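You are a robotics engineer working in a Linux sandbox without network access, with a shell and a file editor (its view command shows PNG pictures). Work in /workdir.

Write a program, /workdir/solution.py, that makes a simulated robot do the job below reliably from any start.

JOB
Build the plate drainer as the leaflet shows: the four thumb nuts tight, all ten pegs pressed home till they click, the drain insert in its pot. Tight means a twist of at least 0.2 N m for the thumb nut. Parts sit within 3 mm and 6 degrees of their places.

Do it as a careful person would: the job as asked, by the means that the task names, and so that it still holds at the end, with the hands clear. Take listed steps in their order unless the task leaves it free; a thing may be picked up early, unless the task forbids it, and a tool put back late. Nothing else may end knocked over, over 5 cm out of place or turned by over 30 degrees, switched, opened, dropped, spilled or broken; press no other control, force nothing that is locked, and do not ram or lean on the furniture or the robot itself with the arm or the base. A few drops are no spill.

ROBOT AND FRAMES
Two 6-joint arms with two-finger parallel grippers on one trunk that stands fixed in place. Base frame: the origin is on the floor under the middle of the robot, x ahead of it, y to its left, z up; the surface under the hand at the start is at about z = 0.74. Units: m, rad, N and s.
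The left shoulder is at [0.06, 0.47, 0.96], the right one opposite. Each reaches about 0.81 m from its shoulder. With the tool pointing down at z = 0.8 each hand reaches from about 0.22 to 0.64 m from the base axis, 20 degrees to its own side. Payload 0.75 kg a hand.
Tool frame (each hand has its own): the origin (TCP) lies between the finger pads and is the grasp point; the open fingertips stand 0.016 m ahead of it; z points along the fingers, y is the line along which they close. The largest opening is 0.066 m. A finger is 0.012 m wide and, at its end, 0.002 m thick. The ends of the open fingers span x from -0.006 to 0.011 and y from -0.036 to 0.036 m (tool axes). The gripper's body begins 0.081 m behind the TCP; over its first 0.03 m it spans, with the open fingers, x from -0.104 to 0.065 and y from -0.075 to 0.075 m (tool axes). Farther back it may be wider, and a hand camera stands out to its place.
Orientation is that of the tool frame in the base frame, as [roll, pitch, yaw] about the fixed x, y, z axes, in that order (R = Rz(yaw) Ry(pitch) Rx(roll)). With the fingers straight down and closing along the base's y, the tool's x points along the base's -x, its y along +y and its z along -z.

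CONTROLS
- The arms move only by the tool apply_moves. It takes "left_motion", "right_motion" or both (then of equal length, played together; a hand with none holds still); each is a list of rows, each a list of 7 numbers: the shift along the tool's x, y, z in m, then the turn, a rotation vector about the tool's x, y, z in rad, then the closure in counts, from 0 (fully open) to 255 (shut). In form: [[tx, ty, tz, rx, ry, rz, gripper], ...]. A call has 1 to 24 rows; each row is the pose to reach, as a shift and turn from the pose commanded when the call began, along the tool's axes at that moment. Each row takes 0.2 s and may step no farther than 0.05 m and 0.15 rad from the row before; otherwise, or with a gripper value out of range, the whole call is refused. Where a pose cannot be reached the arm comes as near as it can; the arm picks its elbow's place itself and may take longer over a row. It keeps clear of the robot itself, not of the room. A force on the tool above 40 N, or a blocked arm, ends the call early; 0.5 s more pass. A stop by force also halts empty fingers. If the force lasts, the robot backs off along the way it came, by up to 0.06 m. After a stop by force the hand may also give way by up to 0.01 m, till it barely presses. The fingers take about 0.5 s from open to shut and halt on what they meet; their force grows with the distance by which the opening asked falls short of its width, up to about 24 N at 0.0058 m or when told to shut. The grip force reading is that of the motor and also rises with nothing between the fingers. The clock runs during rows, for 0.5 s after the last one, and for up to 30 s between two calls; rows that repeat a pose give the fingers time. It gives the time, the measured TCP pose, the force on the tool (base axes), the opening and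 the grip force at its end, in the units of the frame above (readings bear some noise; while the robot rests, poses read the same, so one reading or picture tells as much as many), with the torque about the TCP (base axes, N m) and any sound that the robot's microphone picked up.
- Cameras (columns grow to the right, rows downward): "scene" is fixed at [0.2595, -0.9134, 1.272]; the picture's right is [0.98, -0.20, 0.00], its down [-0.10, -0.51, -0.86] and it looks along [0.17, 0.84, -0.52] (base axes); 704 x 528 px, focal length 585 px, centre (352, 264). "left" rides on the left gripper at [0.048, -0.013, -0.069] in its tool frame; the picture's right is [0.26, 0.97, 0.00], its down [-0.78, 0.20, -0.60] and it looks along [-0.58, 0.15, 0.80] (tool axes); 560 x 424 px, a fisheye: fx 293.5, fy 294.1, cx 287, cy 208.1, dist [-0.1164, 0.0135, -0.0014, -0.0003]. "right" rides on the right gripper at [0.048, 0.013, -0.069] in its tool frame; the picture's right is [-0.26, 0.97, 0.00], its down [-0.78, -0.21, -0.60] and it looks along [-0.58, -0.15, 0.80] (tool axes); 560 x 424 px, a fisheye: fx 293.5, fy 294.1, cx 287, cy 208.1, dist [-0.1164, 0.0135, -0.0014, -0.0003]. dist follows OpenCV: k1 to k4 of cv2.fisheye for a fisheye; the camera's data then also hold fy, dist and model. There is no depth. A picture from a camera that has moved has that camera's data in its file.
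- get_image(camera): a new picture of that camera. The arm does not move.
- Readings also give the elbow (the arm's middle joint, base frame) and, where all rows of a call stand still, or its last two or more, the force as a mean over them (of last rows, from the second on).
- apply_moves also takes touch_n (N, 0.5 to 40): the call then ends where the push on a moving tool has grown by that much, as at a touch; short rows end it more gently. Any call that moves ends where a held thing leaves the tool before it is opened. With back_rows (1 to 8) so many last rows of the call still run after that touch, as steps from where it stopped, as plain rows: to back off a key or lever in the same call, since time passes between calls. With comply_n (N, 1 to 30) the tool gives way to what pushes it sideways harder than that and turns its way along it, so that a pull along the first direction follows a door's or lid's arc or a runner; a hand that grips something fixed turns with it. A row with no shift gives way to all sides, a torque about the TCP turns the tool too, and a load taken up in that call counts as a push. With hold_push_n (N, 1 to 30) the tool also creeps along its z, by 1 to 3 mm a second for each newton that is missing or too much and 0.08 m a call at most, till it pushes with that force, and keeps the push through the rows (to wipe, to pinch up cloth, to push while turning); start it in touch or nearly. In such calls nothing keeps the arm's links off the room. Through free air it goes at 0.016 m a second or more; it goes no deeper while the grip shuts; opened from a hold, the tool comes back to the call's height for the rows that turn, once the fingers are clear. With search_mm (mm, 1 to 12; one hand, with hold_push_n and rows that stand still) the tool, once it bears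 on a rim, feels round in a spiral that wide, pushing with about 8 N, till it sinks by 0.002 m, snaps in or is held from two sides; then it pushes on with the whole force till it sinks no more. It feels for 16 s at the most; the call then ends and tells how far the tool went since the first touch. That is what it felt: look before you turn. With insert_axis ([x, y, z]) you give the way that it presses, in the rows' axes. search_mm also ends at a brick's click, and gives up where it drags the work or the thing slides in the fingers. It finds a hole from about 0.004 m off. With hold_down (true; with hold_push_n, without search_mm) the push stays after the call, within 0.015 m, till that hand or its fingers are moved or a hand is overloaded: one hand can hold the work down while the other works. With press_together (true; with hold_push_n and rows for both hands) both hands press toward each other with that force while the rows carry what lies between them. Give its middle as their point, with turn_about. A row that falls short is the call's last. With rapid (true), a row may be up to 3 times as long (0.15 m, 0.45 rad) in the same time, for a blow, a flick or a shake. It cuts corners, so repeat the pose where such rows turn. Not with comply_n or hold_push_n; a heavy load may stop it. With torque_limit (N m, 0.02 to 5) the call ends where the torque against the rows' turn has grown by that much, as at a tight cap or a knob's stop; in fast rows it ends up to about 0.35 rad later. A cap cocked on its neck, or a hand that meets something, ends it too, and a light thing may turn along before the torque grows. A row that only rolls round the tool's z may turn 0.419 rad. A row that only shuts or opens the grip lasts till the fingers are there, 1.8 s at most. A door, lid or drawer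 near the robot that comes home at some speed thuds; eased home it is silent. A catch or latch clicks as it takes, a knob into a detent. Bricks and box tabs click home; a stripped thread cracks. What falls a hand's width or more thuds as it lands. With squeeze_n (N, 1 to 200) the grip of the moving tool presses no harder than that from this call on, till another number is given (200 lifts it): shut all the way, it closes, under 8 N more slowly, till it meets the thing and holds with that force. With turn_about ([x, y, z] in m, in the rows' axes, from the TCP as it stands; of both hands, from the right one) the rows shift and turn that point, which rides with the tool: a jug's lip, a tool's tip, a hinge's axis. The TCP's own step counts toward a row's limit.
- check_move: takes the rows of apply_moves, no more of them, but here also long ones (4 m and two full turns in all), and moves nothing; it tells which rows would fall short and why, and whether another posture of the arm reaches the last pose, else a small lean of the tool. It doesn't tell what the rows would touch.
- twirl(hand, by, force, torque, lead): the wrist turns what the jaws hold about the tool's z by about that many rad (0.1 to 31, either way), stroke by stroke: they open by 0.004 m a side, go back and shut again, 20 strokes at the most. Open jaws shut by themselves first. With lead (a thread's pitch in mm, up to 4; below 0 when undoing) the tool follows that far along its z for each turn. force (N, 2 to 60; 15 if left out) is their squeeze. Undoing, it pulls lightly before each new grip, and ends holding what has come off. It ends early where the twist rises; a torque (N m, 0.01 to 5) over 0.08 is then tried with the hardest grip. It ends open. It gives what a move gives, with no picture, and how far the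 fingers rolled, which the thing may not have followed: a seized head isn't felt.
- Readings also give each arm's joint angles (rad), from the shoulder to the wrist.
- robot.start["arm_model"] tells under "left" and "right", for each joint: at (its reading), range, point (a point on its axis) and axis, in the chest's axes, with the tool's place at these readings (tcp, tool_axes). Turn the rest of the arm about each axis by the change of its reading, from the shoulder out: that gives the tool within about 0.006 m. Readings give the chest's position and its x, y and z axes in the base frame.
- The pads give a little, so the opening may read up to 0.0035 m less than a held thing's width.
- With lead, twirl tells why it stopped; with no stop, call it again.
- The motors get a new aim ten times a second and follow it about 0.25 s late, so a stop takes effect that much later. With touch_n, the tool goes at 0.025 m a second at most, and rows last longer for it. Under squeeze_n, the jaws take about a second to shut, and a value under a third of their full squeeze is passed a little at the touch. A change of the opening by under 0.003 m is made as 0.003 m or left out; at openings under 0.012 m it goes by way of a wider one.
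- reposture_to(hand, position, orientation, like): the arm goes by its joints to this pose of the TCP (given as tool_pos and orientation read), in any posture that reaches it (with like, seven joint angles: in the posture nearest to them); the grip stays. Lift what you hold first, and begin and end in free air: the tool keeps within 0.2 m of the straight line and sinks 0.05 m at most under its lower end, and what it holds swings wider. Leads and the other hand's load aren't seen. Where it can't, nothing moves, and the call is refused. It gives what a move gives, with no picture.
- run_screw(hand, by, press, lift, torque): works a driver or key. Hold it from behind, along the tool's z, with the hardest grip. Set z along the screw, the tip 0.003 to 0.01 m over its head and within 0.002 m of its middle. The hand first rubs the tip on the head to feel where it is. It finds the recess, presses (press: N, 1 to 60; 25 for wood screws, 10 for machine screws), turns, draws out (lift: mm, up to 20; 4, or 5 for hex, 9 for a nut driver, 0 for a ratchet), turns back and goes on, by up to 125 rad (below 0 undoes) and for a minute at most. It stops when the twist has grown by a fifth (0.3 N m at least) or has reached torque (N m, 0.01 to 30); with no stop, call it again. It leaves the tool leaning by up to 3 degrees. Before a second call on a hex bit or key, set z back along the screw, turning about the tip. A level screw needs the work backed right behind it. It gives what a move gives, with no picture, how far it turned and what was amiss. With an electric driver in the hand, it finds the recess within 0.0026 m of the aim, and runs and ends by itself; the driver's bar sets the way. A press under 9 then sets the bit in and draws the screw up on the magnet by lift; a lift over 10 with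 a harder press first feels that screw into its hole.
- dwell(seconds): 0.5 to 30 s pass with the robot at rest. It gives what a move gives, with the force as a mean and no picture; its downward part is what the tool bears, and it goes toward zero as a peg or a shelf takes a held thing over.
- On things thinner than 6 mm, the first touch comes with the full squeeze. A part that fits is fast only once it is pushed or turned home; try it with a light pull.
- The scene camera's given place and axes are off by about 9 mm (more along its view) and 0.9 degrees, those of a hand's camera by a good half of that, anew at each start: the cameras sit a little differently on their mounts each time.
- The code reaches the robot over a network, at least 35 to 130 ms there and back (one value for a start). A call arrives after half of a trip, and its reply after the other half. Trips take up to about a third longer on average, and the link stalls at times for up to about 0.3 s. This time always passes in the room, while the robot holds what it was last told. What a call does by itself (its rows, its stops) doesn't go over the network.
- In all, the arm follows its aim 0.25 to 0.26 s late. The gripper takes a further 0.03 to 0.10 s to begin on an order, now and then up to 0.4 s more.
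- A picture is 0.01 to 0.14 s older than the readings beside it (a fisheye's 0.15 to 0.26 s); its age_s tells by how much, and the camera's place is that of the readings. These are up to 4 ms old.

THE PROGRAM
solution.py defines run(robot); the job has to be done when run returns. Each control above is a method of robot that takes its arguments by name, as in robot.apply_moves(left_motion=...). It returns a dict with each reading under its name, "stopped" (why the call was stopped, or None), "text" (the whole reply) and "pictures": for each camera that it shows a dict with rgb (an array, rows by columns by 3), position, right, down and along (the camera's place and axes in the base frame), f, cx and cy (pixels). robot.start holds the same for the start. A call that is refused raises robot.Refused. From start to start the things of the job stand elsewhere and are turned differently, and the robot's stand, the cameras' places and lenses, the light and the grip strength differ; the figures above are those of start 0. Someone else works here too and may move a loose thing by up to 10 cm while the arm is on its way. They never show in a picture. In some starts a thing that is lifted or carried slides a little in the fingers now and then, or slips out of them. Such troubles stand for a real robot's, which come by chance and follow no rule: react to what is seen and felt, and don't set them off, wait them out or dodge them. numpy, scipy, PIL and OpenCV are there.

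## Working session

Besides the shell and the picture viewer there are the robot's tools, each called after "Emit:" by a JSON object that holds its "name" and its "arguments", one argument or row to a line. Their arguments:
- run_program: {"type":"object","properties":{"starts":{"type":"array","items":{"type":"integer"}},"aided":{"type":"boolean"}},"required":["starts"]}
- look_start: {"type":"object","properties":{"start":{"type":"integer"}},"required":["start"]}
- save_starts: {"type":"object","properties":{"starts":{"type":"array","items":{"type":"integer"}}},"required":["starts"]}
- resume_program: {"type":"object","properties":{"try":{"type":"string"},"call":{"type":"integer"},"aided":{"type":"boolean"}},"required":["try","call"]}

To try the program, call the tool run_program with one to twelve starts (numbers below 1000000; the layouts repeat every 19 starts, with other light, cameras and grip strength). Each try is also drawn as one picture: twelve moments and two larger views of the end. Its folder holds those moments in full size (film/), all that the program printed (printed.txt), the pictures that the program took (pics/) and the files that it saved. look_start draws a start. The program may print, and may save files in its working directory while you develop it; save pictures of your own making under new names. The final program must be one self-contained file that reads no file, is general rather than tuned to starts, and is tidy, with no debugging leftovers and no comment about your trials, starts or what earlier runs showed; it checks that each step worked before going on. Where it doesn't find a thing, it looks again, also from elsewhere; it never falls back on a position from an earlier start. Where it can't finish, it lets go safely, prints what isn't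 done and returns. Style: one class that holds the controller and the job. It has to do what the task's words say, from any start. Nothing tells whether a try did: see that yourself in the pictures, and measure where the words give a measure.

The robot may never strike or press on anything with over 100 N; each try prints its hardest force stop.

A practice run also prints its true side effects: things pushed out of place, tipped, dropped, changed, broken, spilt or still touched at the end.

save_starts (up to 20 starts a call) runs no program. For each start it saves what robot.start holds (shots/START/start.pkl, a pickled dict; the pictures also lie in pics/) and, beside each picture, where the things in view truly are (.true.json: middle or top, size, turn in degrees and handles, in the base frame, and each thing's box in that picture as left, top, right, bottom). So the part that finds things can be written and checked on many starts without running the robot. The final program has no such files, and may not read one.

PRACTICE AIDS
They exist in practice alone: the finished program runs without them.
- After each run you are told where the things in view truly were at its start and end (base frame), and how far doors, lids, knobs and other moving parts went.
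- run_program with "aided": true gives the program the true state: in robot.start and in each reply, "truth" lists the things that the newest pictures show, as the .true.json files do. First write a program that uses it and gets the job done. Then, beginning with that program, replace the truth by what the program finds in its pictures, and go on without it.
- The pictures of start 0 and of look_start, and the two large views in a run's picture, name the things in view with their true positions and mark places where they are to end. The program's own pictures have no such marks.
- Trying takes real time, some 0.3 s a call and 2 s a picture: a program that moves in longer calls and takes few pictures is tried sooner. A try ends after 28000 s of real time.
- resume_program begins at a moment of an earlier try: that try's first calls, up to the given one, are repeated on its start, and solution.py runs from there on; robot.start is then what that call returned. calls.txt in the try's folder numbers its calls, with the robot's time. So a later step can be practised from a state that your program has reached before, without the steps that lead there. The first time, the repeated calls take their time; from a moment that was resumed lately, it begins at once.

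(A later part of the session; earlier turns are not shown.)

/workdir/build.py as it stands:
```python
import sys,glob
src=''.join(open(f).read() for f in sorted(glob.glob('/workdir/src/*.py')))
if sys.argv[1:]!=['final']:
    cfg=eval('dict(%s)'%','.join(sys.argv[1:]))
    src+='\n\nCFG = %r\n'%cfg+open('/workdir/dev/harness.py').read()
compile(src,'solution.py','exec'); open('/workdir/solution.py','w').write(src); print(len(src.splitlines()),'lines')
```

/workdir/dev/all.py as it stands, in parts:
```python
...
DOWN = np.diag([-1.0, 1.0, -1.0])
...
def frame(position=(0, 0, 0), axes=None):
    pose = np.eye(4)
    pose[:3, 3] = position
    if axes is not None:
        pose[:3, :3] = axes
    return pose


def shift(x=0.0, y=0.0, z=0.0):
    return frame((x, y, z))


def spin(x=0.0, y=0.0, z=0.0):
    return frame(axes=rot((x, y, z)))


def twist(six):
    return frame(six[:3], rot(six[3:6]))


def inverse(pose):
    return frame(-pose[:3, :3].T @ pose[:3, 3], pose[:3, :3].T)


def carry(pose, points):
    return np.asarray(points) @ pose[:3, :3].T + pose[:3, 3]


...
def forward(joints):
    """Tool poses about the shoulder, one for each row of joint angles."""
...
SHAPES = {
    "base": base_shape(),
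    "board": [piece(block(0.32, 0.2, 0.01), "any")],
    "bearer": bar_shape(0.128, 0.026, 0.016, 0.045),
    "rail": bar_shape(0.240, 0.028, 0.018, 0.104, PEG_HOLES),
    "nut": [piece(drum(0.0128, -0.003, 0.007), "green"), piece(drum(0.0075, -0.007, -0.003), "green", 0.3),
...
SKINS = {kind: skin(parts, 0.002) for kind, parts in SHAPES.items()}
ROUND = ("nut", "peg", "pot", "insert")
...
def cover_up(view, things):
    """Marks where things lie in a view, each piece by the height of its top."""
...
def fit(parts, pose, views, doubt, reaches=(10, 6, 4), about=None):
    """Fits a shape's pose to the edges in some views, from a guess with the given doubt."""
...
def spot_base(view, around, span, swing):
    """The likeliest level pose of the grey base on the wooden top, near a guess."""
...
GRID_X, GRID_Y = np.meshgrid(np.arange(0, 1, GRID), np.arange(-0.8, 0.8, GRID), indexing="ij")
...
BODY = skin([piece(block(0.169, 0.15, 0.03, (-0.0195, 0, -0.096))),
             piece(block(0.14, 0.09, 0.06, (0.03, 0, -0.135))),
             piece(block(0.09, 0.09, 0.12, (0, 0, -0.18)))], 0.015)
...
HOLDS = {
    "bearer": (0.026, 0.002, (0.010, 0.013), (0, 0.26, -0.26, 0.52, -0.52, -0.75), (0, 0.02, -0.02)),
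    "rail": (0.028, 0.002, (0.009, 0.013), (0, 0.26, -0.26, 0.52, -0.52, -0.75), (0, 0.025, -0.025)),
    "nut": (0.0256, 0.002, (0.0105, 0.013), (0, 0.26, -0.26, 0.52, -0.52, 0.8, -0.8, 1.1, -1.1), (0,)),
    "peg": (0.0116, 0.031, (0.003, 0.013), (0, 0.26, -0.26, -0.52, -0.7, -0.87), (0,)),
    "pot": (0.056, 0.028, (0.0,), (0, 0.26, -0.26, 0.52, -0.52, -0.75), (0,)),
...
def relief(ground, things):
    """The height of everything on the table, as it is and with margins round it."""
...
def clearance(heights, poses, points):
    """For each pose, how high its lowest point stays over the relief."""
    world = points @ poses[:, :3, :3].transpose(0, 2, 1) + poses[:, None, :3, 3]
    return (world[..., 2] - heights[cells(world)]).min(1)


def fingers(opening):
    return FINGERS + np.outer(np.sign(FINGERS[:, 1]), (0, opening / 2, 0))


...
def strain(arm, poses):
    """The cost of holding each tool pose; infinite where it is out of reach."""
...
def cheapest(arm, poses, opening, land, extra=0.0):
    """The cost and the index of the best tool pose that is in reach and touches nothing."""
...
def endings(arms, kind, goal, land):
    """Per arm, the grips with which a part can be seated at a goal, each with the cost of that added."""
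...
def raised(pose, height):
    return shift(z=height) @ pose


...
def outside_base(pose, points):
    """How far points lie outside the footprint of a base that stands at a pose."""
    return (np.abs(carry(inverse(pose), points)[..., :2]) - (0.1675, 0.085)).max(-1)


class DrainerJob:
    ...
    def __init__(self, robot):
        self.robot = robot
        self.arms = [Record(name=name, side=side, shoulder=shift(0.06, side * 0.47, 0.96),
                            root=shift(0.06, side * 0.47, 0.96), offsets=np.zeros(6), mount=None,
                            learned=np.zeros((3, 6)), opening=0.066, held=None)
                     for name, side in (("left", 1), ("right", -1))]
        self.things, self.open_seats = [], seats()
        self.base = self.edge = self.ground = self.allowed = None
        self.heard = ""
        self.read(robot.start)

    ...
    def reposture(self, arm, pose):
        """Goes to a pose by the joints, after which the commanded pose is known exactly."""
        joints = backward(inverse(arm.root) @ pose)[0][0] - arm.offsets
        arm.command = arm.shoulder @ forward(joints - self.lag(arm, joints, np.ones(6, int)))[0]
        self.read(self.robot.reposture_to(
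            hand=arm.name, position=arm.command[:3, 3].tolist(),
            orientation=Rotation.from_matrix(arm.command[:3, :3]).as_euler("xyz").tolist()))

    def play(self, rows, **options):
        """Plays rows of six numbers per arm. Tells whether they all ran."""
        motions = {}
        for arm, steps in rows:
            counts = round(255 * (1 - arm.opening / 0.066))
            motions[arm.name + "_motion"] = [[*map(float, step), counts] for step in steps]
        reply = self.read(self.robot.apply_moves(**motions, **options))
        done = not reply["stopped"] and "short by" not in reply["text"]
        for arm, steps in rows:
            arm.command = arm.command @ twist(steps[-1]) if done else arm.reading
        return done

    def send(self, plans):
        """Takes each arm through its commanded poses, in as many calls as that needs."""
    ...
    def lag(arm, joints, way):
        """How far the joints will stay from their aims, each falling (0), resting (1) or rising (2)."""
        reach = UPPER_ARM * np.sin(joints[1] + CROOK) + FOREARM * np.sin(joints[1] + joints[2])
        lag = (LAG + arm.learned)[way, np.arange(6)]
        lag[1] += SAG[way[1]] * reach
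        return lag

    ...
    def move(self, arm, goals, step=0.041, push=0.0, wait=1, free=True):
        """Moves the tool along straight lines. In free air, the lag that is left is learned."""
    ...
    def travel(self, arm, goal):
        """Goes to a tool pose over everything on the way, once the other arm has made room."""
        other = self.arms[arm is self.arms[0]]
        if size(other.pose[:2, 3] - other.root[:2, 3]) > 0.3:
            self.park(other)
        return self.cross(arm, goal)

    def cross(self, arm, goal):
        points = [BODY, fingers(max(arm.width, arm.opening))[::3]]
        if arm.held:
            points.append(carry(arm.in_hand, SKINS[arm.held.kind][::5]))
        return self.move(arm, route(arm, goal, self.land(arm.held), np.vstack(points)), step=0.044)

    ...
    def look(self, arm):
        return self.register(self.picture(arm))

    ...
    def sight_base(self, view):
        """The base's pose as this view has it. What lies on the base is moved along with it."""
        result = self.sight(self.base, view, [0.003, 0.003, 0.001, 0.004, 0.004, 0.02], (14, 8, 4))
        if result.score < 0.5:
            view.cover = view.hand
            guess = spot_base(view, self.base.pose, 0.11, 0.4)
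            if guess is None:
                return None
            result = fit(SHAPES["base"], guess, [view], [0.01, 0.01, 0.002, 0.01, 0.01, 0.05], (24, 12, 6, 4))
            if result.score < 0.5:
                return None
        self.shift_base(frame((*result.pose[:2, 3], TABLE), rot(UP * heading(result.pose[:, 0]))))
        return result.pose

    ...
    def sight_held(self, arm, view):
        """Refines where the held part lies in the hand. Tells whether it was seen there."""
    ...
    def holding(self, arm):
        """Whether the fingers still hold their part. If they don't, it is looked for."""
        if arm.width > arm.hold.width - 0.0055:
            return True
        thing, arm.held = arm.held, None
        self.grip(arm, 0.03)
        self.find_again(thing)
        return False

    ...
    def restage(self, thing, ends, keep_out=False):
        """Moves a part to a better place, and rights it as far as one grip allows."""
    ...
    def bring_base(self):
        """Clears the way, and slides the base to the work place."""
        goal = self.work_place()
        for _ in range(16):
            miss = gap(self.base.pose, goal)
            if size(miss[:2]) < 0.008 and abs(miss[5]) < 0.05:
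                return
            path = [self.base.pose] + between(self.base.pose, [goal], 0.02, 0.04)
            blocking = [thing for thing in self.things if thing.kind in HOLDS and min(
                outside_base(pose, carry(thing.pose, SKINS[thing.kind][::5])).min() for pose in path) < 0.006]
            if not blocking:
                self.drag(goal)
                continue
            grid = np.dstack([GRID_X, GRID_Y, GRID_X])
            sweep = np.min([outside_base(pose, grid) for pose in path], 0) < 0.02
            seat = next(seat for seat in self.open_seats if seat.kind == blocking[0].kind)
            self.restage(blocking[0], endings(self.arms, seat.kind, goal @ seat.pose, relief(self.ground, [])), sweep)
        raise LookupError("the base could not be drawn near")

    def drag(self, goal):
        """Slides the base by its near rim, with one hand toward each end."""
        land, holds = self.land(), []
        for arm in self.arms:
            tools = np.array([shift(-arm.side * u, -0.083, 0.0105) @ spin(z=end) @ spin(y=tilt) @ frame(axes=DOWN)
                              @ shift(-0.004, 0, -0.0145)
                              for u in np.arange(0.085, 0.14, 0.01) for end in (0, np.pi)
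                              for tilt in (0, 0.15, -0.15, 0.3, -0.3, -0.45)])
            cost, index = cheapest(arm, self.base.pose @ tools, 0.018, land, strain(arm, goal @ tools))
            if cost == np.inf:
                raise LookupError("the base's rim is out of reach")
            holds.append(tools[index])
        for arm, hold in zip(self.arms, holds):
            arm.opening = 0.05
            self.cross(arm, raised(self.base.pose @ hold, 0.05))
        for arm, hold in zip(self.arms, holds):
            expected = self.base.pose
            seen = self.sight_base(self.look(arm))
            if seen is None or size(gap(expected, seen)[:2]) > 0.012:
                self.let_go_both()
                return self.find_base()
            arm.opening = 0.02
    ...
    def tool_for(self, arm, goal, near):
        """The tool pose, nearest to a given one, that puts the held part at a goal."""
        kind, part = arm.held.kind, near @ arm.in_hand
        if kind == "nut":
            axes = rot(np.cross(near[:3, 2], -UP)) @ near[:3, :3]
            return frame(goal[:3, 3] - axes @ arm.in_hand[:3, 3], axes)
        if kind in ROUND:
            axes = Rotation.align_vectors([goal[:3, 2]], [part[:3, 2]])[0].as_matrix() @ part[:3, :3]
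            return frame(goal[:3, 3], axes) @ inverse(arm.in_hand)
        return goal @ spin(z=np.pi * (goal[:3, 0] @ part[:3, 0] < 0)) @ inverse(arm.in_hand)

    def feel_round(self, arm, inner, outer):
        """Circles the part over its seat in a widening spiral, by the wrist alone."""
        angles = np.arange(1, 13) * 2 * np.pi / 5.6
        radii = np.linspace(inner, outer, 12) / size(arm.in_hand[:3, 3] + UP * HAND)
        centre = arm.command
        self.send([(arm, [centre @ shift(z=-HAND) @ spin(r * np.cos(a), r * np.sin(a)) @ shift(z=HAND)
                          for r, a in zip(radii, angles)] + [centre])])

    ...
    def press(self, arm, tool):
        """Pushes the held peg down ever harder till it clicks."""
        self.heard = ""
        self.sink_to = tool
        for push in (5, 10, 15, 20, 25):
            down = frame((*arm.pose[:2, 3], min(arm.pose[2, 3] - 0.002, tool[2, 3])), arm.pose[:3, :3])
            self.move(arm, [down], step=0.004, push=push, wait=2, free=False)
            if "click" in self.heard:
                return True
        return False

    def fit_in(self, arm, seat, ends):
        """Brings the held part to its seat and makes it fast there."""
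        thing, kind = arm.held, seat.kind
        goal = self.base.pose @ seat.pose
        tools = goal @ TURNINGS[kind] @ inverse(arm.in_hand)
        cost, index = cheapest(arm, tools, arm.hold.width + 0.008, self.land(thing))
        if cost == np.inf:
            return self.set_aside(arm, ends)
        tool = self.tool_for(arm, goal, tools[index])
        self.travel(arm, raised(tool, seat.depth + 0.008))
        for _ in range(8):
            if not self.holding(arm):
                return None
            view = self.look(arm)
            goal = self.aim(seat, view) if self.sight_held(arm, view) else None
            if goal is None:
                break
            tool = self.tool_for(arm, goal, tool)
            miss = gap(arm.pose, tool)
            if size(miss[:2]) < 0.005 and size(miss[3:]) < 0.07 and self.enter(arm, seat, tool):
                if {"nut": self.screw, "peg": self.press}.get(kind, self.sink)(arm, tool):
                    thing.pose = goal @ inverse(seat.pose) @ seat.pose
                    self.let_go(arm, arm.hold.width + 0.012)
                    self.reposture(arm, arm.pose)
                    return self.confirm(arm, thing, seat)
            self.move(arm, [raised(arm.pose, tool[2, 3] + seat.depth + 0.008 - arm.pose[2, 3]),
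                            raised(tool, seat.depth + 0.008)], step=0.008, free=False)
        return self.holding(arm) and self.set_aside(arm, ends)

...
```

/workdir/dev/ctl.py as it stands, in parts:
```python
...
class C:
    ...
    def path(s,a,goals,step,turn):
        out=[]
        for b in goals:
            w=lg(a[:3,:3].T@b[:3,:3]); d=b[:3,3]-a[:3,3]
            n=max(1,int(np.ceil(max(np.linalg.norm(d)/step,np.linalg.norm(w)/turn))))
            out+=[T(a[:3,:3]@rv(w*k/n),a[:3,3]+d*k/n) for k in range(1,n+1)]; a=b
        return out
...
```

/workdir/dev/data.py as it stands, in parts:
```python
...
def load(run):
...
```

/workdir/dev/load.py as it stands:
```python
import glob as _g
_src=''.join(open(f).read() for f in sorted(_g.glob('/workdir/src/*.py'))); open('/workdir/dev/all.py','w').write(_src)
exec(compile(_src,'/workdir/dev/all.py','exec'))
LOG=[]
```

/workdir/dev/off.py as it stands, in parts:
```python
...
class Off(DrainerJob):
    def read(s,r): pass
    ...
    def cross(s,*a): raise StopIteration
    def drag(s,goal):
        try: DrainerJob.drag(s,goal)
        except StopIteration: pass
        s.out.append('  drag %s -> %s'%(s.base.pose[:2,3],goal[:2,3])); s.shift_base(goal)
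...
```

```bash
cd /workdir && for s in 22 23; do awk '/> install right bearer/{f=1} f' runs/020_start$s/log.txt | grep -e 'enter' -e sight_held -e sight_base -e 'feel_round [lr]' -e '> pick' -e '> put' -e set_aside -e find_again| cut -c1-150; echo; done
```

```text
  > pick bearer@(345.8,547.1,747.8) l0 left a0.52 r0.0 o44 c2.6
    - sight_held left = True [1 fits s0.77 n192 d(-0.0,0.5,0.1) r(0.6,2.2,3.2)]
      - sight_base  = (381.2,23.8,740.5)l0 [1 fits s0.87 n177 d(0.8,0.9,0.5) r(0.2,0.4,1.9)]
    > enter left right bearer (373.4,-42.1,763.1)l29
    < enter True
        - sight_base  = (381.4,24.1,740.4)l0 [1 fits s0.78 n212 d(0.1,0.3,0.4) r(-1.3,0.9,-0.2)]
  > pick bearer@(510.9,335.7,757.9) l0 left a0.00 r0.0 o36 c5.2
    > set_aside left
      > put_down left (504.0,324.0,757.4)l0 (504.0,324.0,757.4)l0
        - sight_held left = True [1 fits s0.75 n168 d(-0.2,0.7,-0.4) r(2.5,6.5,0.2)]
    < set_aside None
  > pick bearer@(504.2,323.7,758.0) l0 left a0.00 r0.0 o44 c3.0
      > find_again bearer@(380.8,162.2,802.5) l0
      < find_again None
    > pick bearer@(385.3,178.9,765.8) l81 left a0.00 r-1.6 o35 c0.1
    > put_down left (376.0,72.0,760.4)l81 (376.0,72.0,760.4)l81
      - sight_held left = True [1 fits s0.74 n125 d(0.2,0.4,-2.7) r(15.5,27.2,2.4)]
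    > pick bearer@(374.1,73.2,760.1) l81 left a0.00 r-1.6 o35 c0.1
    > put_down left (388.0,72.0,761.4)l49 (388.0,72.0,754.0)l0
      - sight_held left = True [1 fits s0.81 n135 d(-0.4,0.9,0.2) r(-22.0,-16.6,6.7)]
      > find_again bearer@(390.1,73.7,754.0) l0
      < find_again None
  > pick bearer@(382.3,71.9,753.0) l0 left a0.00 r0.0 o44 c3.0
    - sight_held left = True [1 fits s0.77 n168 d(-0.7,0.7,0.0) r(-2.9,4.8,4.4)]
      - sight_base  = (380.4,24.1,739.9)l0 [1 fits s0.98 n9 d(-1.0,-0.0,-0.1) r(-0.0,0.1,0.4)]
    > enter left left bearer (382.4,165.0,771.2)l0
    < enter True
        - sight_base  = (380.9,23.8,739.7)l0 [1 fits s0.86 n108 d(0.5,-0.3,-0.3) r(-1.1,0.6,-0.8)]

  > pick bearer@(388.0,-531.8,747.8) l0 right a0.00 r0.0 o44 c0.0
    - sight_held right = True [1 fits s0.78 n171 d(-0.1,0.3,0.0) r(1.9,1.5,1.2)]
      - sight_base  = (382.5,-13.8,739.9)l0 [1 fits s0.90 n189 d(-0.7,-0.4,-0.1) r(-0.4,0.4,-0.9)]
    > enter right right bearer (386.7,-80.6,766.5)l0
    < enter True
        - sight_base  = (383.0,-14.1,739.9)l0 [1 fits s0.86 n243 d(0.5,-0.2,-0.1) r(-1.4,1.0,-0.9)]
    > pick bearer@(583.0,-336.7,757.3) l0 right a-0.26 r0.0 o44 c0.6
    > put_down right (372.0,36.0,754.0)l0 (372.0,36.0,754.0)l0
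      - sight_held right = True [1 fits s0.81 n166 d(-0.1,0.3,-0.1) r(1.0,-9.3,0.1)]
  > pick bearer@(371.7,35.3,753.6) l0 left a0.00 r0.0 o44 c3.0
    - sight_held left = True [1 fits s0.74 n164 d(-0.7,-0.2,-0.4) r(-1.3,2.9,-6.3)]
      - sight_base  = (382.7,-14.1,740.0)l0 [1 fits s0.97 n7 d(-0.3,0.0,-0.0) r(-0.0,0.0,0.6)]
    > enter left left bearer (386.4,127.7,767.9)l0
    < enter True
        - sight_base  = (382.4,-14.3,740.1)l0 [1 fits s0.91 n109 d(-0.3,-0.3,0.1) r(-0.6,-0.8,0.5)]
```

```bash
cd /workdir && python3 - <<'EOF'
import pickle
D=pickle.load(open('runs/020_start21/looks.pkl','rb'))
for n,name,kw,r in D['calls']:
    if n in (110,322): print(n,r['text'][:1500],'\n')
EOF
sed -n '128,156p' runs/020_start21/log.txt | cut -c1-200
```

```text
110 time_s: 151.9
left_tool_pos: [0.3026, 0.0786, 0.7599]
left_orientation: [3.093, -0.049, 1.623]
left_wrist_force: [-0.5, -3.0, 6.9]
left_ft_torque: [0.19, 0.15, 0.1]
left_grip_width: 0.0027
left_grasp_force: 33.5
left_joint angles: [1.044, 0.688, 0.0, 1.588, -0.086, 0.888, -0.421]
left_elbow: [0.179, 0.265, 1.1541]
right_tool_pos: [0.3286, -0.0844, 0.7959]
right_orientation: [-3.103, 0.061, -1.438]
right_wrist_force: [1.6, 2.5, 2.3]
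right_ft_torque: [0.21, 0.13, 0.09]
right_grip_width: 0.0201
right_grasp_force: 0.1
right_joint angles: [0.956, 0.59, 0.0, 1.627, 0.016, 0.853, -0.756]
right_elbow: [0.1852, -0.293, 1.176]
left joints allow a turn about the tool's z of: [2.618, -3.491]
chest position: [-0.0002, -0.0001, 0.9601]
chest axes: [[1.0, 0.0, 0.0002], [0.0, 1.0, 0.0], [-0.0002, 0.0, 1.0]]
stops so far: 1, the hardest at 40 N
stopped in row 1 (right hand): the force on the tool passed its limit at 40 N (the readings are from after the stop) (hand on the other arm); the commanded pose is now the measured one 

322 time_s: 523.3
left_tool_pos: [0.3489, 0.0106, 0.8047]
left_orientation: [3.063, -0.447, -3.073]
left_wrist_force: [-10.8, 12.7, 0.6]
left_ft_torque: [-0.28, -0.1, 0.12]
left_grip_width: 0.0247
left_grasp_force: 33.5
left_joint angles: [0.895, 1.218, 0.0, 0.431, 0.325, 1.813, 0.972]
left_elbow: [0.2489, 0.2339, 1.0079]
left hand out of reach, approached as far as the arm can: row 3 (row 3: joint 2 at its end (1 is at the shoulder); short by 0.003 m and 0.0 rad)
right_tool_pos: [0.2813, -0.4216, 1.0111]
right_orientation: [-3.122, -0.052, -3.126]
right_wrist_force: [2.5, 0.8, -0.6]
right_ft_torque: [-0.02, -0.05, 0.03]
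right_grip_width: 0.0384
right_grasp_force: 0.1
right_joint angles: [0.222, -0.387, 0.0, 2.124, -0.007, 1.461, 0.208]
right_elbow: [0.0031, -0.4829, 1.26]
left joints allow a turn about the tool's z of: [4.014, -2.094]
chest position: [-0.0, -0.0001, 0.9601]
chest axes: [[1.0, 0.0, 0.0], [0.0, 1.0, 0.0], [0.0, 0.0, 1.0]]
stops so far: 1, the hardest at 40 N 

    #96 138.8 app L5 (299.3,99.3,829.9) s0.426 q5=0.63 F[0, 0, -6] Tz-0.01 w20.5 R5 (304.2,-88.9,864.8) s0.449 q5=-0.60 F[-1, -2, -5] Tz-0.01 w20.1
    > find_base 
      look #97
      - sight_base  = (397.5,-4.5,740.8)l0 [2 fits s0.84 n265 d(17.5,11.5,0.8) r(-1.0,-1.9,112.5)]
    < find_base None
  < drag None
  > drag (380.0,-16.0,740.0)l0
    #98 140.6 app L5 (302.3,77.9,810.7) s0.467 q5=0.43 F[-5, 8, 1] Tz0.03 w50.5
    #99 142.2 app R5 (324.6,-86.5,831.2) s0.462 q5=-0.77 F[-4, -3, 18] Tz-0.35 w50.2
    look #100
    - sight_base  = (398.0,-4.9,740.3)l0 [1 fits s0.84 n320 d(0.5,-0.5,0.3) r(-1.5,-2.7,0.4)]
    #101 143.2 app L2 (306.6,79.9,779.9) s0.465 q5=0.41 F[5, -1, -3] Tz-0.16 w20.5
    #102 144.2 app L2 (306.1,79.5,779.4) s0.465 q5=0.41 F[6, -4, -11] Tz-0.15 w20.5
    #103 145.2 app L2 (305.9,79.6,779.2) s0.465 q5=0.41 F[6, -2, -12] Tz-0.17 w20.5
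    #104 146.3 app L3 (302.8,72.4,766.3) s0.465 q5=0.43 F[1, 0, 2] Tz0.01 w20.5
    look #105
    - sight_base  = (397.4,-6.3,739.9)l0 [1 fits s0.80 n357 d(-0.7,-1.4,-0.1) r(0.0,0.9,-0.1)]
    #106 147.4 app R2 (327.6,-91.1,798.9) s0.458 q5=-0.77 F[-5, -7, 18] Tz-0.48 w20.1
    #107 148.3 app R2 (327.4,-91.0,798.8) s0.458 q5=-0.77 F[-2, -7, 22] Tz-0.47 w20.1
    #108 149.3 app R2 (327.2,-90.7,798.7) s0.458 q5=-0.77 F[0, -5, 24] Tz-0.43 w20.1
    #109 151.1 app R6 (330.9,-84.1,795.7) s0.457 q5=-0.77 F[-5, -15, 34] Tz-0.63 w20.1
    #110 151.9 app L1 (303.5,76.3,761.2) s0.465 q5=0.42 F[0, -3, 7] Tz-0.08 w2.7 STOP stopped in row 1 (right hand): the force on the tool passed its limit at 40 N (the readings are from after the sto
    #111 152.7 app R1 (338.2,-72.4,828.4) s0.457 q5=-0.77 F[4, 7, -2] Tz-0.02 w0.0
    #112 154.3 app L5 (297.7,73.8,764.0) s0.461 q5=0.50 F[7, -9, -8] Tz-0.34 w3.0 R5 (321.0,-64.2,873.3) s0.441 q5=-0.58 F[6, 8, -2] Tz0.02 w0.0
    #113 155.5 app L1 (297.5,71.3,767.5) s0.462 q5=0.51 F[-1, 0, -3] Tz-0.05 w19.8
    #114 156.3 app R1 (324.5,-58.6,907.2) s0.440 q5=-0.59 F[2, 5, -1] Tz-0.05 w20.1
    #115 158.1 app L6 (299.6,68.0,848.2) s0.468 q5=0.53 F[0, 2, -6] Tz0.01 w19.8 R6 (323.5,-63.4,1023.1) s0.463 q5=-0.60 F[-1, 0, -5] Tz-0.02 w20.1
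    > find_base 
      look #116
```

View /workdir/runs/020_start21/film.png

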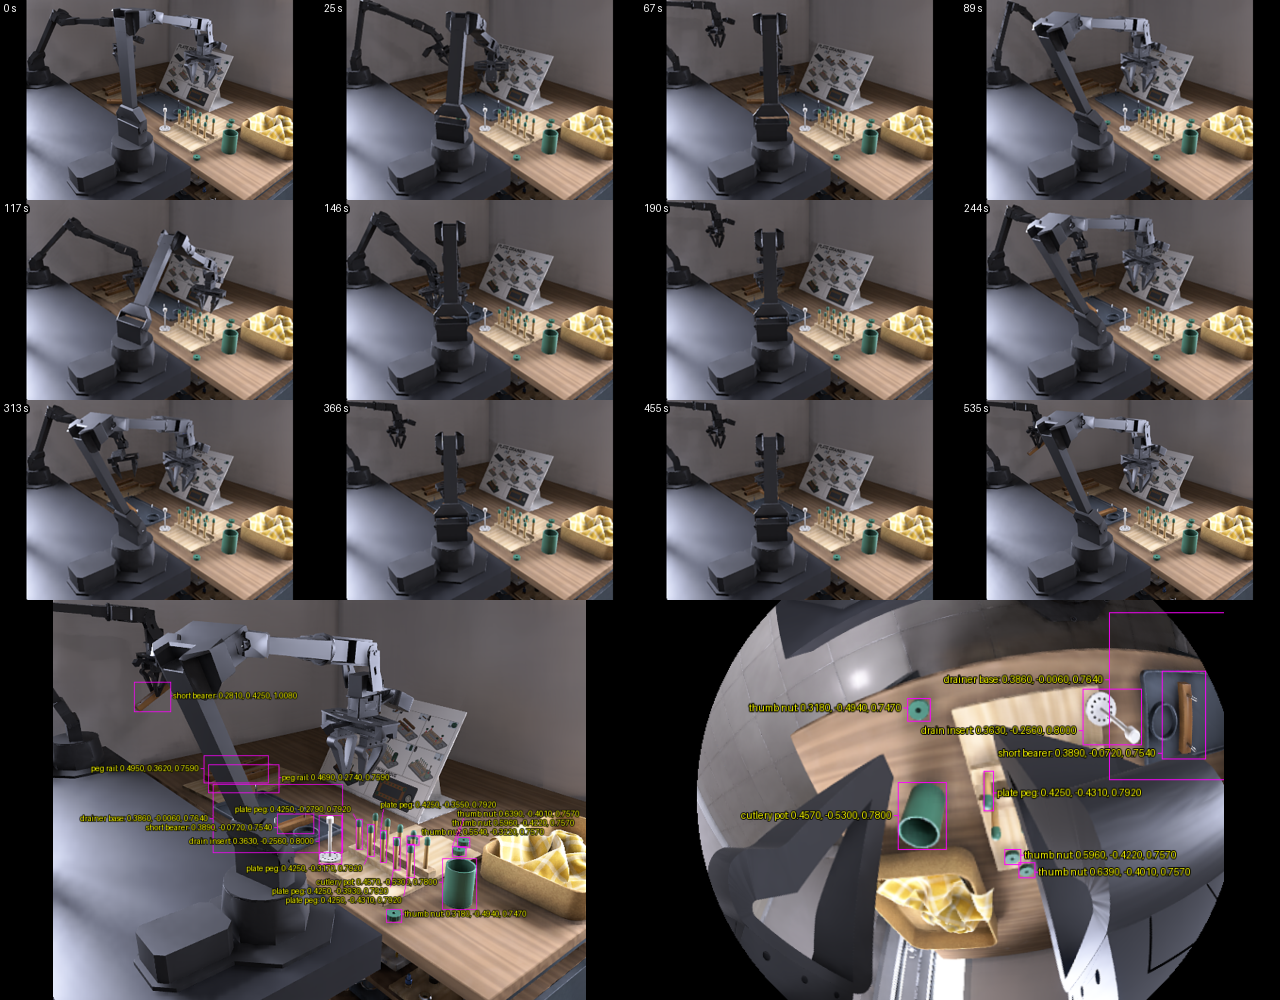

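```bash
cd /workdir && cat > dev/ed.py <<'EOF'
import glob
def rep(old,new,count=1):
    fs=[f for f in glob.glob('/workdir/src/*.py') if old in open(f).read()]
    assert len(fs)==1,('files',fs,old[:80]); s=open(fs[0]).read(); assert s.count(old)==count,(s.count(old),old[:80]); open(fs[0],'w').write(s.replace(old,new))
def between(start,end,new):
    """replace from `start` up to (not including) `end`"""
    fs=[f for f in glob.glob('/workdir/src/*.py') if start in open(f).read()]
    assert len(fs)==1,('files',fs,start[:80]); s=open(fs[0]).read(); assert s.count(start)==1,start; i=s.index(start); j=s.index(end,i+len(start)) if end else len(s); open(fs[0],'w').write(s[:i]+new+s[j:])
EOF
./py - <<'EOF'
from ed import *
rep('''learned=np.zeros((3, 6)), opening=0.066, held=None)''','''learned=np.zeros((3, 6)), opening=0.066, held=None, in_step=False)''')
rep('''        arm.command = arm.shoulder @ forward(joints - self.lag(arm, joints, np.ones(6, int)))[0]
''','''        arm.command = arm.shoulder @ forward(joints - self.lag(arm, joints, np.ones(6, int)))[0]
        arm.in_step = True
''')
rep('''            arm.command = arm.command @ twist(steps[-1]) if done else arm.reading
        return done''','''            arm.command = arm.command @ twist(steps[-1]) if done else arm.reading
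        for arm in self.arms:
            arm.in_step &= done
        return done''')
rep('''    def cross(self, arm, goal):
''','''    def cross(self, arm, goal):
        if not arm.in_step:
            self.reposture(arm, arm.pose)
''')
rep('''        if result.score < 0.5:
            view.cover = view.hand
            guess = spot_base(view, self.base.pose, 0.11, 0.4)
            if guess is None:
                return None
            result = fit(SHAPES["base"], guess, [view], [0.01, 0.01, 0.002, 0.01, 0.01, 0.05], (24, 12, 6, 4))
            if result.score < 0.5:
                return None
''','''        if result.score < 0.6:
            view.cover = view.hand
            guesses = [self.base.pose] + [spot_base(view, self.base.pose, 0.11, 0.4)] * (not view.arm.held)
            cover_up(view, [thing for thing in self.things if thing.kind in HOLDS])
            others = [fit(SHAPES["base"], guess, [view], [0.01, 0.01, 0.002, 0.01, 0.01, 0.05], (24, 12, 6, 4))
                      for guess in guesses if guess is not None]
            result = max([result] + [other for other in others if other.count > 100], key=lambda some: some.score)
            if result.score < 0.5:
                return None
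''')
between('''    def drag(self, goal):''','''        for arm, hold in zip(self.arms, holds):
            arm.opening = 0.05''','''    def rim_holds(self, path):
        """For each arm, a tool pose on its own half of the base's near rim that is free all along a path."""
        holds, land = [], self.land(self.base)
        for arm in self.arms:
            tools = np.array([shift(-arm.side * u, -0.083, 0.0105) @ spin(z=end) @ spin(y=tilt) @ frame(axes=DOWN)
                              @ shift(-0.004, 0, -0.0145)
                              for u in np.arange(0.09, 0.145, 0.01) for end in (0, np.pi)
                              for tilt in (0, 0.15, -0.15, 0.3, -0.3, -0.45)])
            cost = np.array([0 if (arm.side * carry(tool, BODY)[:, 0]).max() < -0.018 else np.inf for tool in tools])
            for pose in path[::2] + path[-1:]:
                free = ((clearance(land.wide, pose @ tools, BODY) > 0.008)
                        & (clearance(land.tight, pose @ tools, fingers(0.02)[::2]) > 0))
                cost = np.maximum(cost, np.where(free, strain(arm, pose @ tools), np.inf))
            if cost.min() == np.inf:
                return None
            holds.append(tools[cost.argmin()])
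        return holds

    def drag(self, goal, holds):
        """Slides the base by its near rim, with one hand toward each end."""
''')
between('''            blocking = [thing for thing in self.things if thing.kind in HOLDS and min(''','''        raise LookupError("the base could not be drawn near")''','''            margins = [(min(outside_base(pose, carry(thing.pose, SKINS[thing.kind][::5])).min() for pose in path), thing)
                       for thing in self.things if thing.kind in HOLDS and thing.kind != "peg"]
            margin, nearest = min(margins, key=lambda pair: pair[0])
            holds = margin > 0.006 and self.rim_holds(path)
            if holds:
                self.drag(goal, holds)
                continue
            if margin > 0.006:
                nearest = min(margins, key=lambda pair: pair[0] - 0.08 * (pair[1].kind in ("pot", "insert")))[1]
            grid = np.dstack([GRID_X, GRID_Y, GRID_X])
            sweep = np.min([outside_base(pose, grid) for pose in path], 0)
            seat = next(seat for seat in self.open_seats if seat.kind == nearest.kind)
            self.restage(nearest, endings(self.arms, seat.kind, goal @ seat.pose, relief(self.ground, [])),
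                         sweep < (0.12 if nearest.kind in ("pot", "insert") else 0.025))
''')
rep('''        cost, index = cheapest(arm, tools, arm.hold.width + 0.008, self.land(thing))
''','''        cost, index = cheapest(arm, tools, arm.hold.width + 0.002, self.land(thing))
''')
rep('''        self.travel(arm, raised(tool, seat.depth + 0.008))
        for _ in range(8):''','''        if kind in ROUND:
            self.travel(arm, raised(tool, seat.depth + 0.008))
        else:
            inward = goal[:3, 1] * np.sign(goal[:3, 1] @ (self.base.pose[:3, 3] - goal[:3, 3]))
            self.travel(arm, frame(0.035 * inward) @ raised(tool, seat.depth + 0.015))
            if self.holding(arm):
                view = self.look(arm)
                self.sight_held(arm, view)
                self.sight_base(view)
                tool = self.tool_for(arm, self.base.pose @ seat.pose, tool)
                self.move(arm, [raised(tool, seat.depth + 0.008)])
        for _ in range(8):''')
rep('''        if arm.width > arm.hold.width - 0.0055:
            return True
''','''        if not arm.held or arm.width > arm.hold.width - 0.0055:
            return bool(arm.held)
''')
rep("        self.sink_to = tool\n","")
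rep("thing.pose = goal @ inverse(seat.pose) @ seat.pose","thing.pose = goal")
EOF
sed -i 's/def drag(s,goal):/def drag(s,goal,holds):/; s/DrainerJob.drag(s,goal)/DrainerJob.drag(s,goal,holds)/' dev/off.py; ./py dev/off.py
```

```text
19(0) picks 23 3s
20(1) picks 10 2s FAIL no plan for nut at [ 0.276 -0.343  0.75 ]
21(2) picks 26 4s
22(3) picks 26 4s
23(4) picks 26 4s
24(5) picks 24 3s
25(6) picks 24 3s
26(7) picks 23 3s
27(8) picks 8 2s FAIL no plan for nut at [ 0.522 -0.493  0.747]
28(9) picks 24 3s
29(10) picks 23 3s
30(11) picks 11 2s FAIL no plan for nut at [ 0.703 -0.326  0.752]
31(12) picks 24 3s
33(14) picks 3 2s FAIL no plan for nut at [ 0.687 -0.144  0.747]
34(15) picks 25 3s
35(16) picks 9 2s FAIL no plan for nut at [ 0.499 -0.476  0.747]
36(17) picks 8 1s FAIL no plan for nut at [ 0.636 -0.076  0.747]
37(18) picks 24 3s
```

```bash
cd /workdir && python3 build.py "ck=('fit_in',)"
```

```text
1717 lines
```

Emit:
{"name": "run_program", "arguments": {
  "starts": [19,21,23,26],
  "aided": true
}}

```text
start 19: the program ran to its end; ended at 339 s after 211 calls; force stops 1, the hardest at 40 N; side effects: drainer nut3 is still touched; picture: runs/021_start19/film.png
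truly, at the start (base frame, m): drainer base middle [0.523, -0.039, 0.764], turned -96.0 degrees; short bearer middle [0.327, -0.031, 0.748], turned 66.0 degrees; peg rail middle [0.477, 0.285, 0.759], turned -2.0 degrees; short bearer middle [0.554, 0.216, 0.758], turned -2.0 degrees; peg rail middle [0.52, 0.363, 0.759], turned 11.0 degrees; cutlery pot middle [0.312, -0.386, 0.786], turned 99.0 degrees; drain insert middle [0.354, -0.294, 0.8], turned 57.0 degrees; thumb nut middle [0.447, -0.513, 0.747], turned -42.0 degrees; thumb nut middle [0.337, -0.21, 0.747], turned -84.0 degrees; thumb nut middle [0.608, -0.245, 0.751], turned -2.0 degrees; thumb nut middle [0.396, -0.486, 0.747], turned 95.0 degrees; plate peg middle [0.425, -0.279, 0.792], turned -90.0 degrees; plate peg middle [0.425, -0.317, 0.792], turned -90.0 degrees; plate peg middle [0.425, -0.355, 0.792], turned -90.0 degrees; plate peg middle [0.425, -0.393, 0.792], turned -90.0 degrees; plate peg middle [0.425, -0.431, 0.792], turned -90.0 degrees
truly, at the end (base frame, m): drainer base middle [0.381, -0.028, 0.765], turned -93.0 degrees; short bearer middle [0.377, -0.093, 0.755], turned -3.0 degrees; peg rail middle [0.339, 0.012, 0.771], turned -93.0 degrees; short bearer middle [0.388, 0.115, 0.755], turned -3.0 degrees; peg rail middle [0.428, 0.008, 0.772], turned -93.0 degrees; cutlery pot middle [0.312, -0.386, 0.786], turned 99.0 degrees; drain insert middle [0.354, -0.294, 0.8], turned 57.0 degrees; thumb nut middle [0.447, -0.513, 0.747], turned -42.0 degrees; thumb nut middle [0.337, -0.21, 0.747], turned -84.0 degrees; thumb nut middle [0.608, -0.245, 0.751], turned -2.0 degrees; thumb nut middle [0.423, -0.096, 0.788], turned 112.0 degrees; plate peg middle [0.425, -0.279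, 0.792], turned -90.0 degrees; plate peg middle [0.425, -0.317, 0.792], turned -90.0 degrees; plate peg middle [0.425, -0.355, 0.792], turned -90.0 degrees; plate peg middle [0.425, -0.393, 0.792], turned -90.0 degrees; plate peg middle [0.425, -0.431, 0.792], turned -90.0 degrees
Stopped: no room to put a nut down. Not done: far right nut, near right nut, far left nut, near left nut, peg 1 of the far row, peg 2 of the far row, peg 3 of the far row, peg 4 of the far row, peg 5 of the far row, peg 1 of the near row, peg 2 of the near row, peg 3 of the near row, peg 4 of the near row, peg 5 of the near row, pot, insert
calls 211 sim 339 wall 645

start 21: the program ran to its end; ended at 325 s after 210 calls; force stops 0; side effects: drainer bearer1 is still touched; picture: runs/021_start21/film.png
truly, at the start (base frame, m): drainer base middle [0.527, -0.05, 0.764], turned -93.0 degrees; short bearer middle [0.358, 0.129, 0.755], turned 150.0 degrees; peg rail middle [0.47, 0.27, 0.759], turned 8.0 degrees; short bearer middle [0.637, 0.239, 0.757], turned -164.0 degrees; peg rail middle [0.493, 0.359, 0.759], turned -167.0 degrees; cutlery pot middle [0.457, -0.53, 0.78], turned 58.0 degrees; drain insert middle [0.363, -0.256, 0.8], turned 128.0 degrees; thumb nut middle [0.339, -0.087, 0.747], turned -23.0 degrees; thumb nut middle [0.596, -0.422, 0.757], turned -105.0 degrees; thumb nut middle [0.318, -0.494, 0.747], turned -117.0 degrees; thumb nut middle [0.639, -0.401, 0.757], turned 11.0 degrees; plate peg middle [0.425, -0.279, 0.792], turned -90.0 degrees; plate peg middle [0.425, -0.317, 0.792], turned -90.0 degrees; plate peg middle [0.425, -0.355, 0.792], turned -90.0 degrees; plate peg middle [0.425, -0.393, 0.792], turned -90.0 degrees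; plate peg middle [0.425, -0.431, 0.792], turned -90.0 degrees
truly, at the end (base frame, m): drainer base middle [0.378, -0.026, 0.764], turned -90.0 degrees; short bearer middle [0.378, -0.092, 0.754], turned 0.0 degrees; peg rail middle [0.471, 0.269, 0.759], turned 7.0 degrees; short bearer middle [0.283, 0.421, 1.014], turned 0.0 degrees; peg rail middle [0.495, 0.358, 0.759], turned -167.0 degrees; cutlery pot middle [0.457, -0.53, 0.78], turned 58.0 degrees; drain insert middle [0.371, -0.563, 0.79], turned 129.0 degrees; thumb nut middle [0.552, -0.322, 0.757], turned -23.0 degrees; thumb nut middle [0.596, -0.422, 0.757], turned -105.0 degrees; thumb nut middle [0.318, -0.494, 0.747], turned -117.0 degrees; thumb nut middle [0.639, -0.401, 0.757], turned 11.0 degrees; plate peg middle [0.425, -0.279, 0.792], turned -90.0 degrees; plate peg middle [0.425, -0.317, 0.792], turned -90.0 degrees; plate peg middle [0.425, -0.355, 0.792], turned -90.0 degrees; plate peg middle [0.425, -0.393, 0.792], turned -90.0 degrees; plate peg middle [0.425, -0.431, 0.792], turned -90.0 degrees
Stopped: no room to put a bearer down. Not done: left bearer, far rail, near rail, far right nut, near right nut, far left nut, near left nut, peg 1 of the far row, peg 2 of the far row, peg 3 of the far row, peg 4 of the far row, peg 5 of the far row, peg 1 of the near row, peg 2 of the near row, peg 3 of the near row, peg 4 of the near row, peg 5 of the near row, pot, insert
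calls 210 sim 325 wall 565

start 23: the program ran to its end; ended at 324 s after 211 calls; force stops 0; side effects: drainer bearer1 is still touched; picture: runs/021_start23/film.png
truly, at the start (base frame, m): drainer base middle [0.542, -0.002, 0.764], turned -93.0 degrees; short bearer middle [0.338, -0.014, 0.748], turned -106.0 degrees; peg rail middle [0.458, 0.318, 0.759], turned 3.0 degrees; short bearer middle [0.358, 0.16, 0.748], turned 178.0 degrees; peg rail middle [0.414, 0.402, 0.759], turned -3.0 degrees; cutlery pot middle [0.514, -0.465, 0.78], turned 90.0 degrees; drain insert middle [0.371, -0.431, 0.79], turned -54.0 degrees; thumb nut middle [0.575, -0.212, 0.757], turned 22.0 degrees; thumb nut middle [0.299, -0.442, 0.747], turned -141.0 degrees; thumb nut middle [0.408, -0.181, 0.747], turned -178.0 degrees; thumb nut middle [0.365, -0.177, 0.747], turned 164.0 degrees; plate peg middle [0.425, -0.229, 0.792], turned -90.0 degrees; plate peg middle [0.425, -0.267, 0.792], turned -90.0 degrees; plate peg middle [0.425, -0.305, 0.792], turned -90.0 degrees; plate peg middle [0.425, -0.343, 0.792], turned -90.0 degrees; plate peg middle [0.425, -0.381, 0.792], turned -90.0 degrees
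truly, at the end (base frame, m): drainer base middle [0.383, -0.014, 0.764], turned -90.0 degrees; short bearer middle [0.383, -0.08, 0.754], turned -1.0 degrees; peg rail middle [0.458, 0.318, 0.759], turned 3.0 degrees; short bearer middle [0.283, 0.418, 1.012], turned -180.0 degrees; peg rail middle [0.414, 0.402, 0.759], turned -3.0 degrees; cutlery pot middle [0.514, -0.465, 0.78], turned 90.0 degrees; drain insert middle [0.371, -0.431, 0.79], turned -54.0 degrees; thumb nut middle [0.575, -0.212, 0.757], turned 22.0 degrees; thumb nut middle [0.299, -0.442, 0.747], turned -141.0 degrees; thumb nut middle [0.421, -0.511, 0.747], turned -87.0 degrees; thumb nut middle [0.356, -0.266, 0.757], turned 166.0 degrees; plate peg middle [0.425, -0.229, 0.792], turned -90.0 degrees; plate peg middle [0.425, -0.267, 0.792], turned -90.0 degrees; plate peg middle [0.425, -0.305, 0.792], turned -90.0 degrees; plate peg middle [0.425, -0.343, 0.792], turned -90.0 degrees; plate peg middle [0.425, -0.381, 0.792], turned -90.0 degrees
Stopped: no room to put a bearer down. Not done: left bearer, far rail, near rail, far right nut, near right nut, far left nut, near left nut, peg 1 of the far row, peg 2 of the far row, peg 3 of the far row, peg 4 of the far row, peg 5 of the far row, peg 1 of the near row, peg 2 of the near row, peg 3 of the near row, peg 4 of the near row, peg 5 of the near row, pot, insert
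calls 211 sim 324 wall 546

start 26: the program ran to its end; ended at 246 s after 162 calls; force stops 0; side effects: drainer bearer1 is still touched; picture: runs/021_start26/film.png
truly, at the start (base frame, m): drainer base middle [0.534, -0.034, 0.764], turned -91.0 degrees; short bearer middle [0.339, 0.007, 0.748], turned 137.0 degrees; peg rail middle [0.485, 0.282, 0.759], turned -11.0 degrees; short bearer middle [0.551, 0.204, 0.758], turned -11.0 degrees; peg rail middle [0.549, 0.414, 0.756], turned 113.0 degrees; cutlery pot middle [0.354, -0.526, 0.78], turned 93.0 degrees; drain insert middle [0.452, -0.506, 0.79], turned 30.0 degrees; thumb nut middle [0.304, -0.284, 0.747], turned 81.0 degrees; thumb nut middle [0.293, -0.365, 0.747], turned 138.0 degrees; thumb nut middle [0.649, -0.321, 0.751], turned 2.0 degrees; thumb nut middle [0.593, -0.243, 0.749], turned -9.0 degrees; plate peg middle [0.425, -0.279, 0.792], turned -90.0 degrees; plate peg middle [0.425, -0.317, 0.792], turned -90.0 degrees; plate peg middle [0.425, -0.355, 0.792], turned -90.0 degrees; plate peg middle [0.425, -0.393, 0.792], turned -90.0 degrees; plate peg middle [0.425, -0.431, 0.792], turned -90.0 degrees
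truly, at the end (base frame, m): drainer base middle [0.38, -0.02, 0.764], turned -91.0 degrees; short bearer middle [0.379, -0.086, 0.754], turned 179.0 degrees; peg rail middle [0.485, 0.282, 0.759], turned -11.0 degrees; short bearer middle [0.292, 0.414, 1.011], turned -1.0 degrees; peg rail middle [0.549, 0.414, 0.756], turned 113.0 degrees; cutlery pot middle [0.354, -0.526, 0.78], turned 93.0 degrees; drain insert middle [0.452, -0.506, 0.79], turned 30.0 degrees; thumb nut middle [0.304, -0.284, 0.747], turned 81.0 degrees; thumb nut middle [0.293, -0.365, 0.747], turned 138.0 degrees; thumb nut middle [0.649, -0.321, 0.751], turned 2.0 degrees; thumb nut middle [0.593, -0.243, 0.749], turned -9.0 degrees; plate peg middle [0.425, -0.279, 0.792], turned -90.0 degrees; plate peg middle [0.425, -0.317, 0.792], turned -90.0 degrees; plate peg middle [0.425, -0.355, 0.792], turned -90.0 degrees; plate peg middle [0.425, -0.393, 0.792], turned -90.0 degrees; plate peg middle [0.425, -0.431, 0.792], turned -90.0 degrees
Stopped: no room to put a bearer down. Not done: left bearer, far rail, near rail, far right nut, near right nut, far left nut, near left nut, peg 1 of the far row, peg 2 of the far row, peg 3 of the far row, peg 4 of the far row, peg 5 of the far row, peg 1 of the near row, peg 2 of the near row, peg 3 of the near row, peg 4 of the near row, peg 5 of the near row, pot, insert
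calls 162 sim 246 wall 443
```

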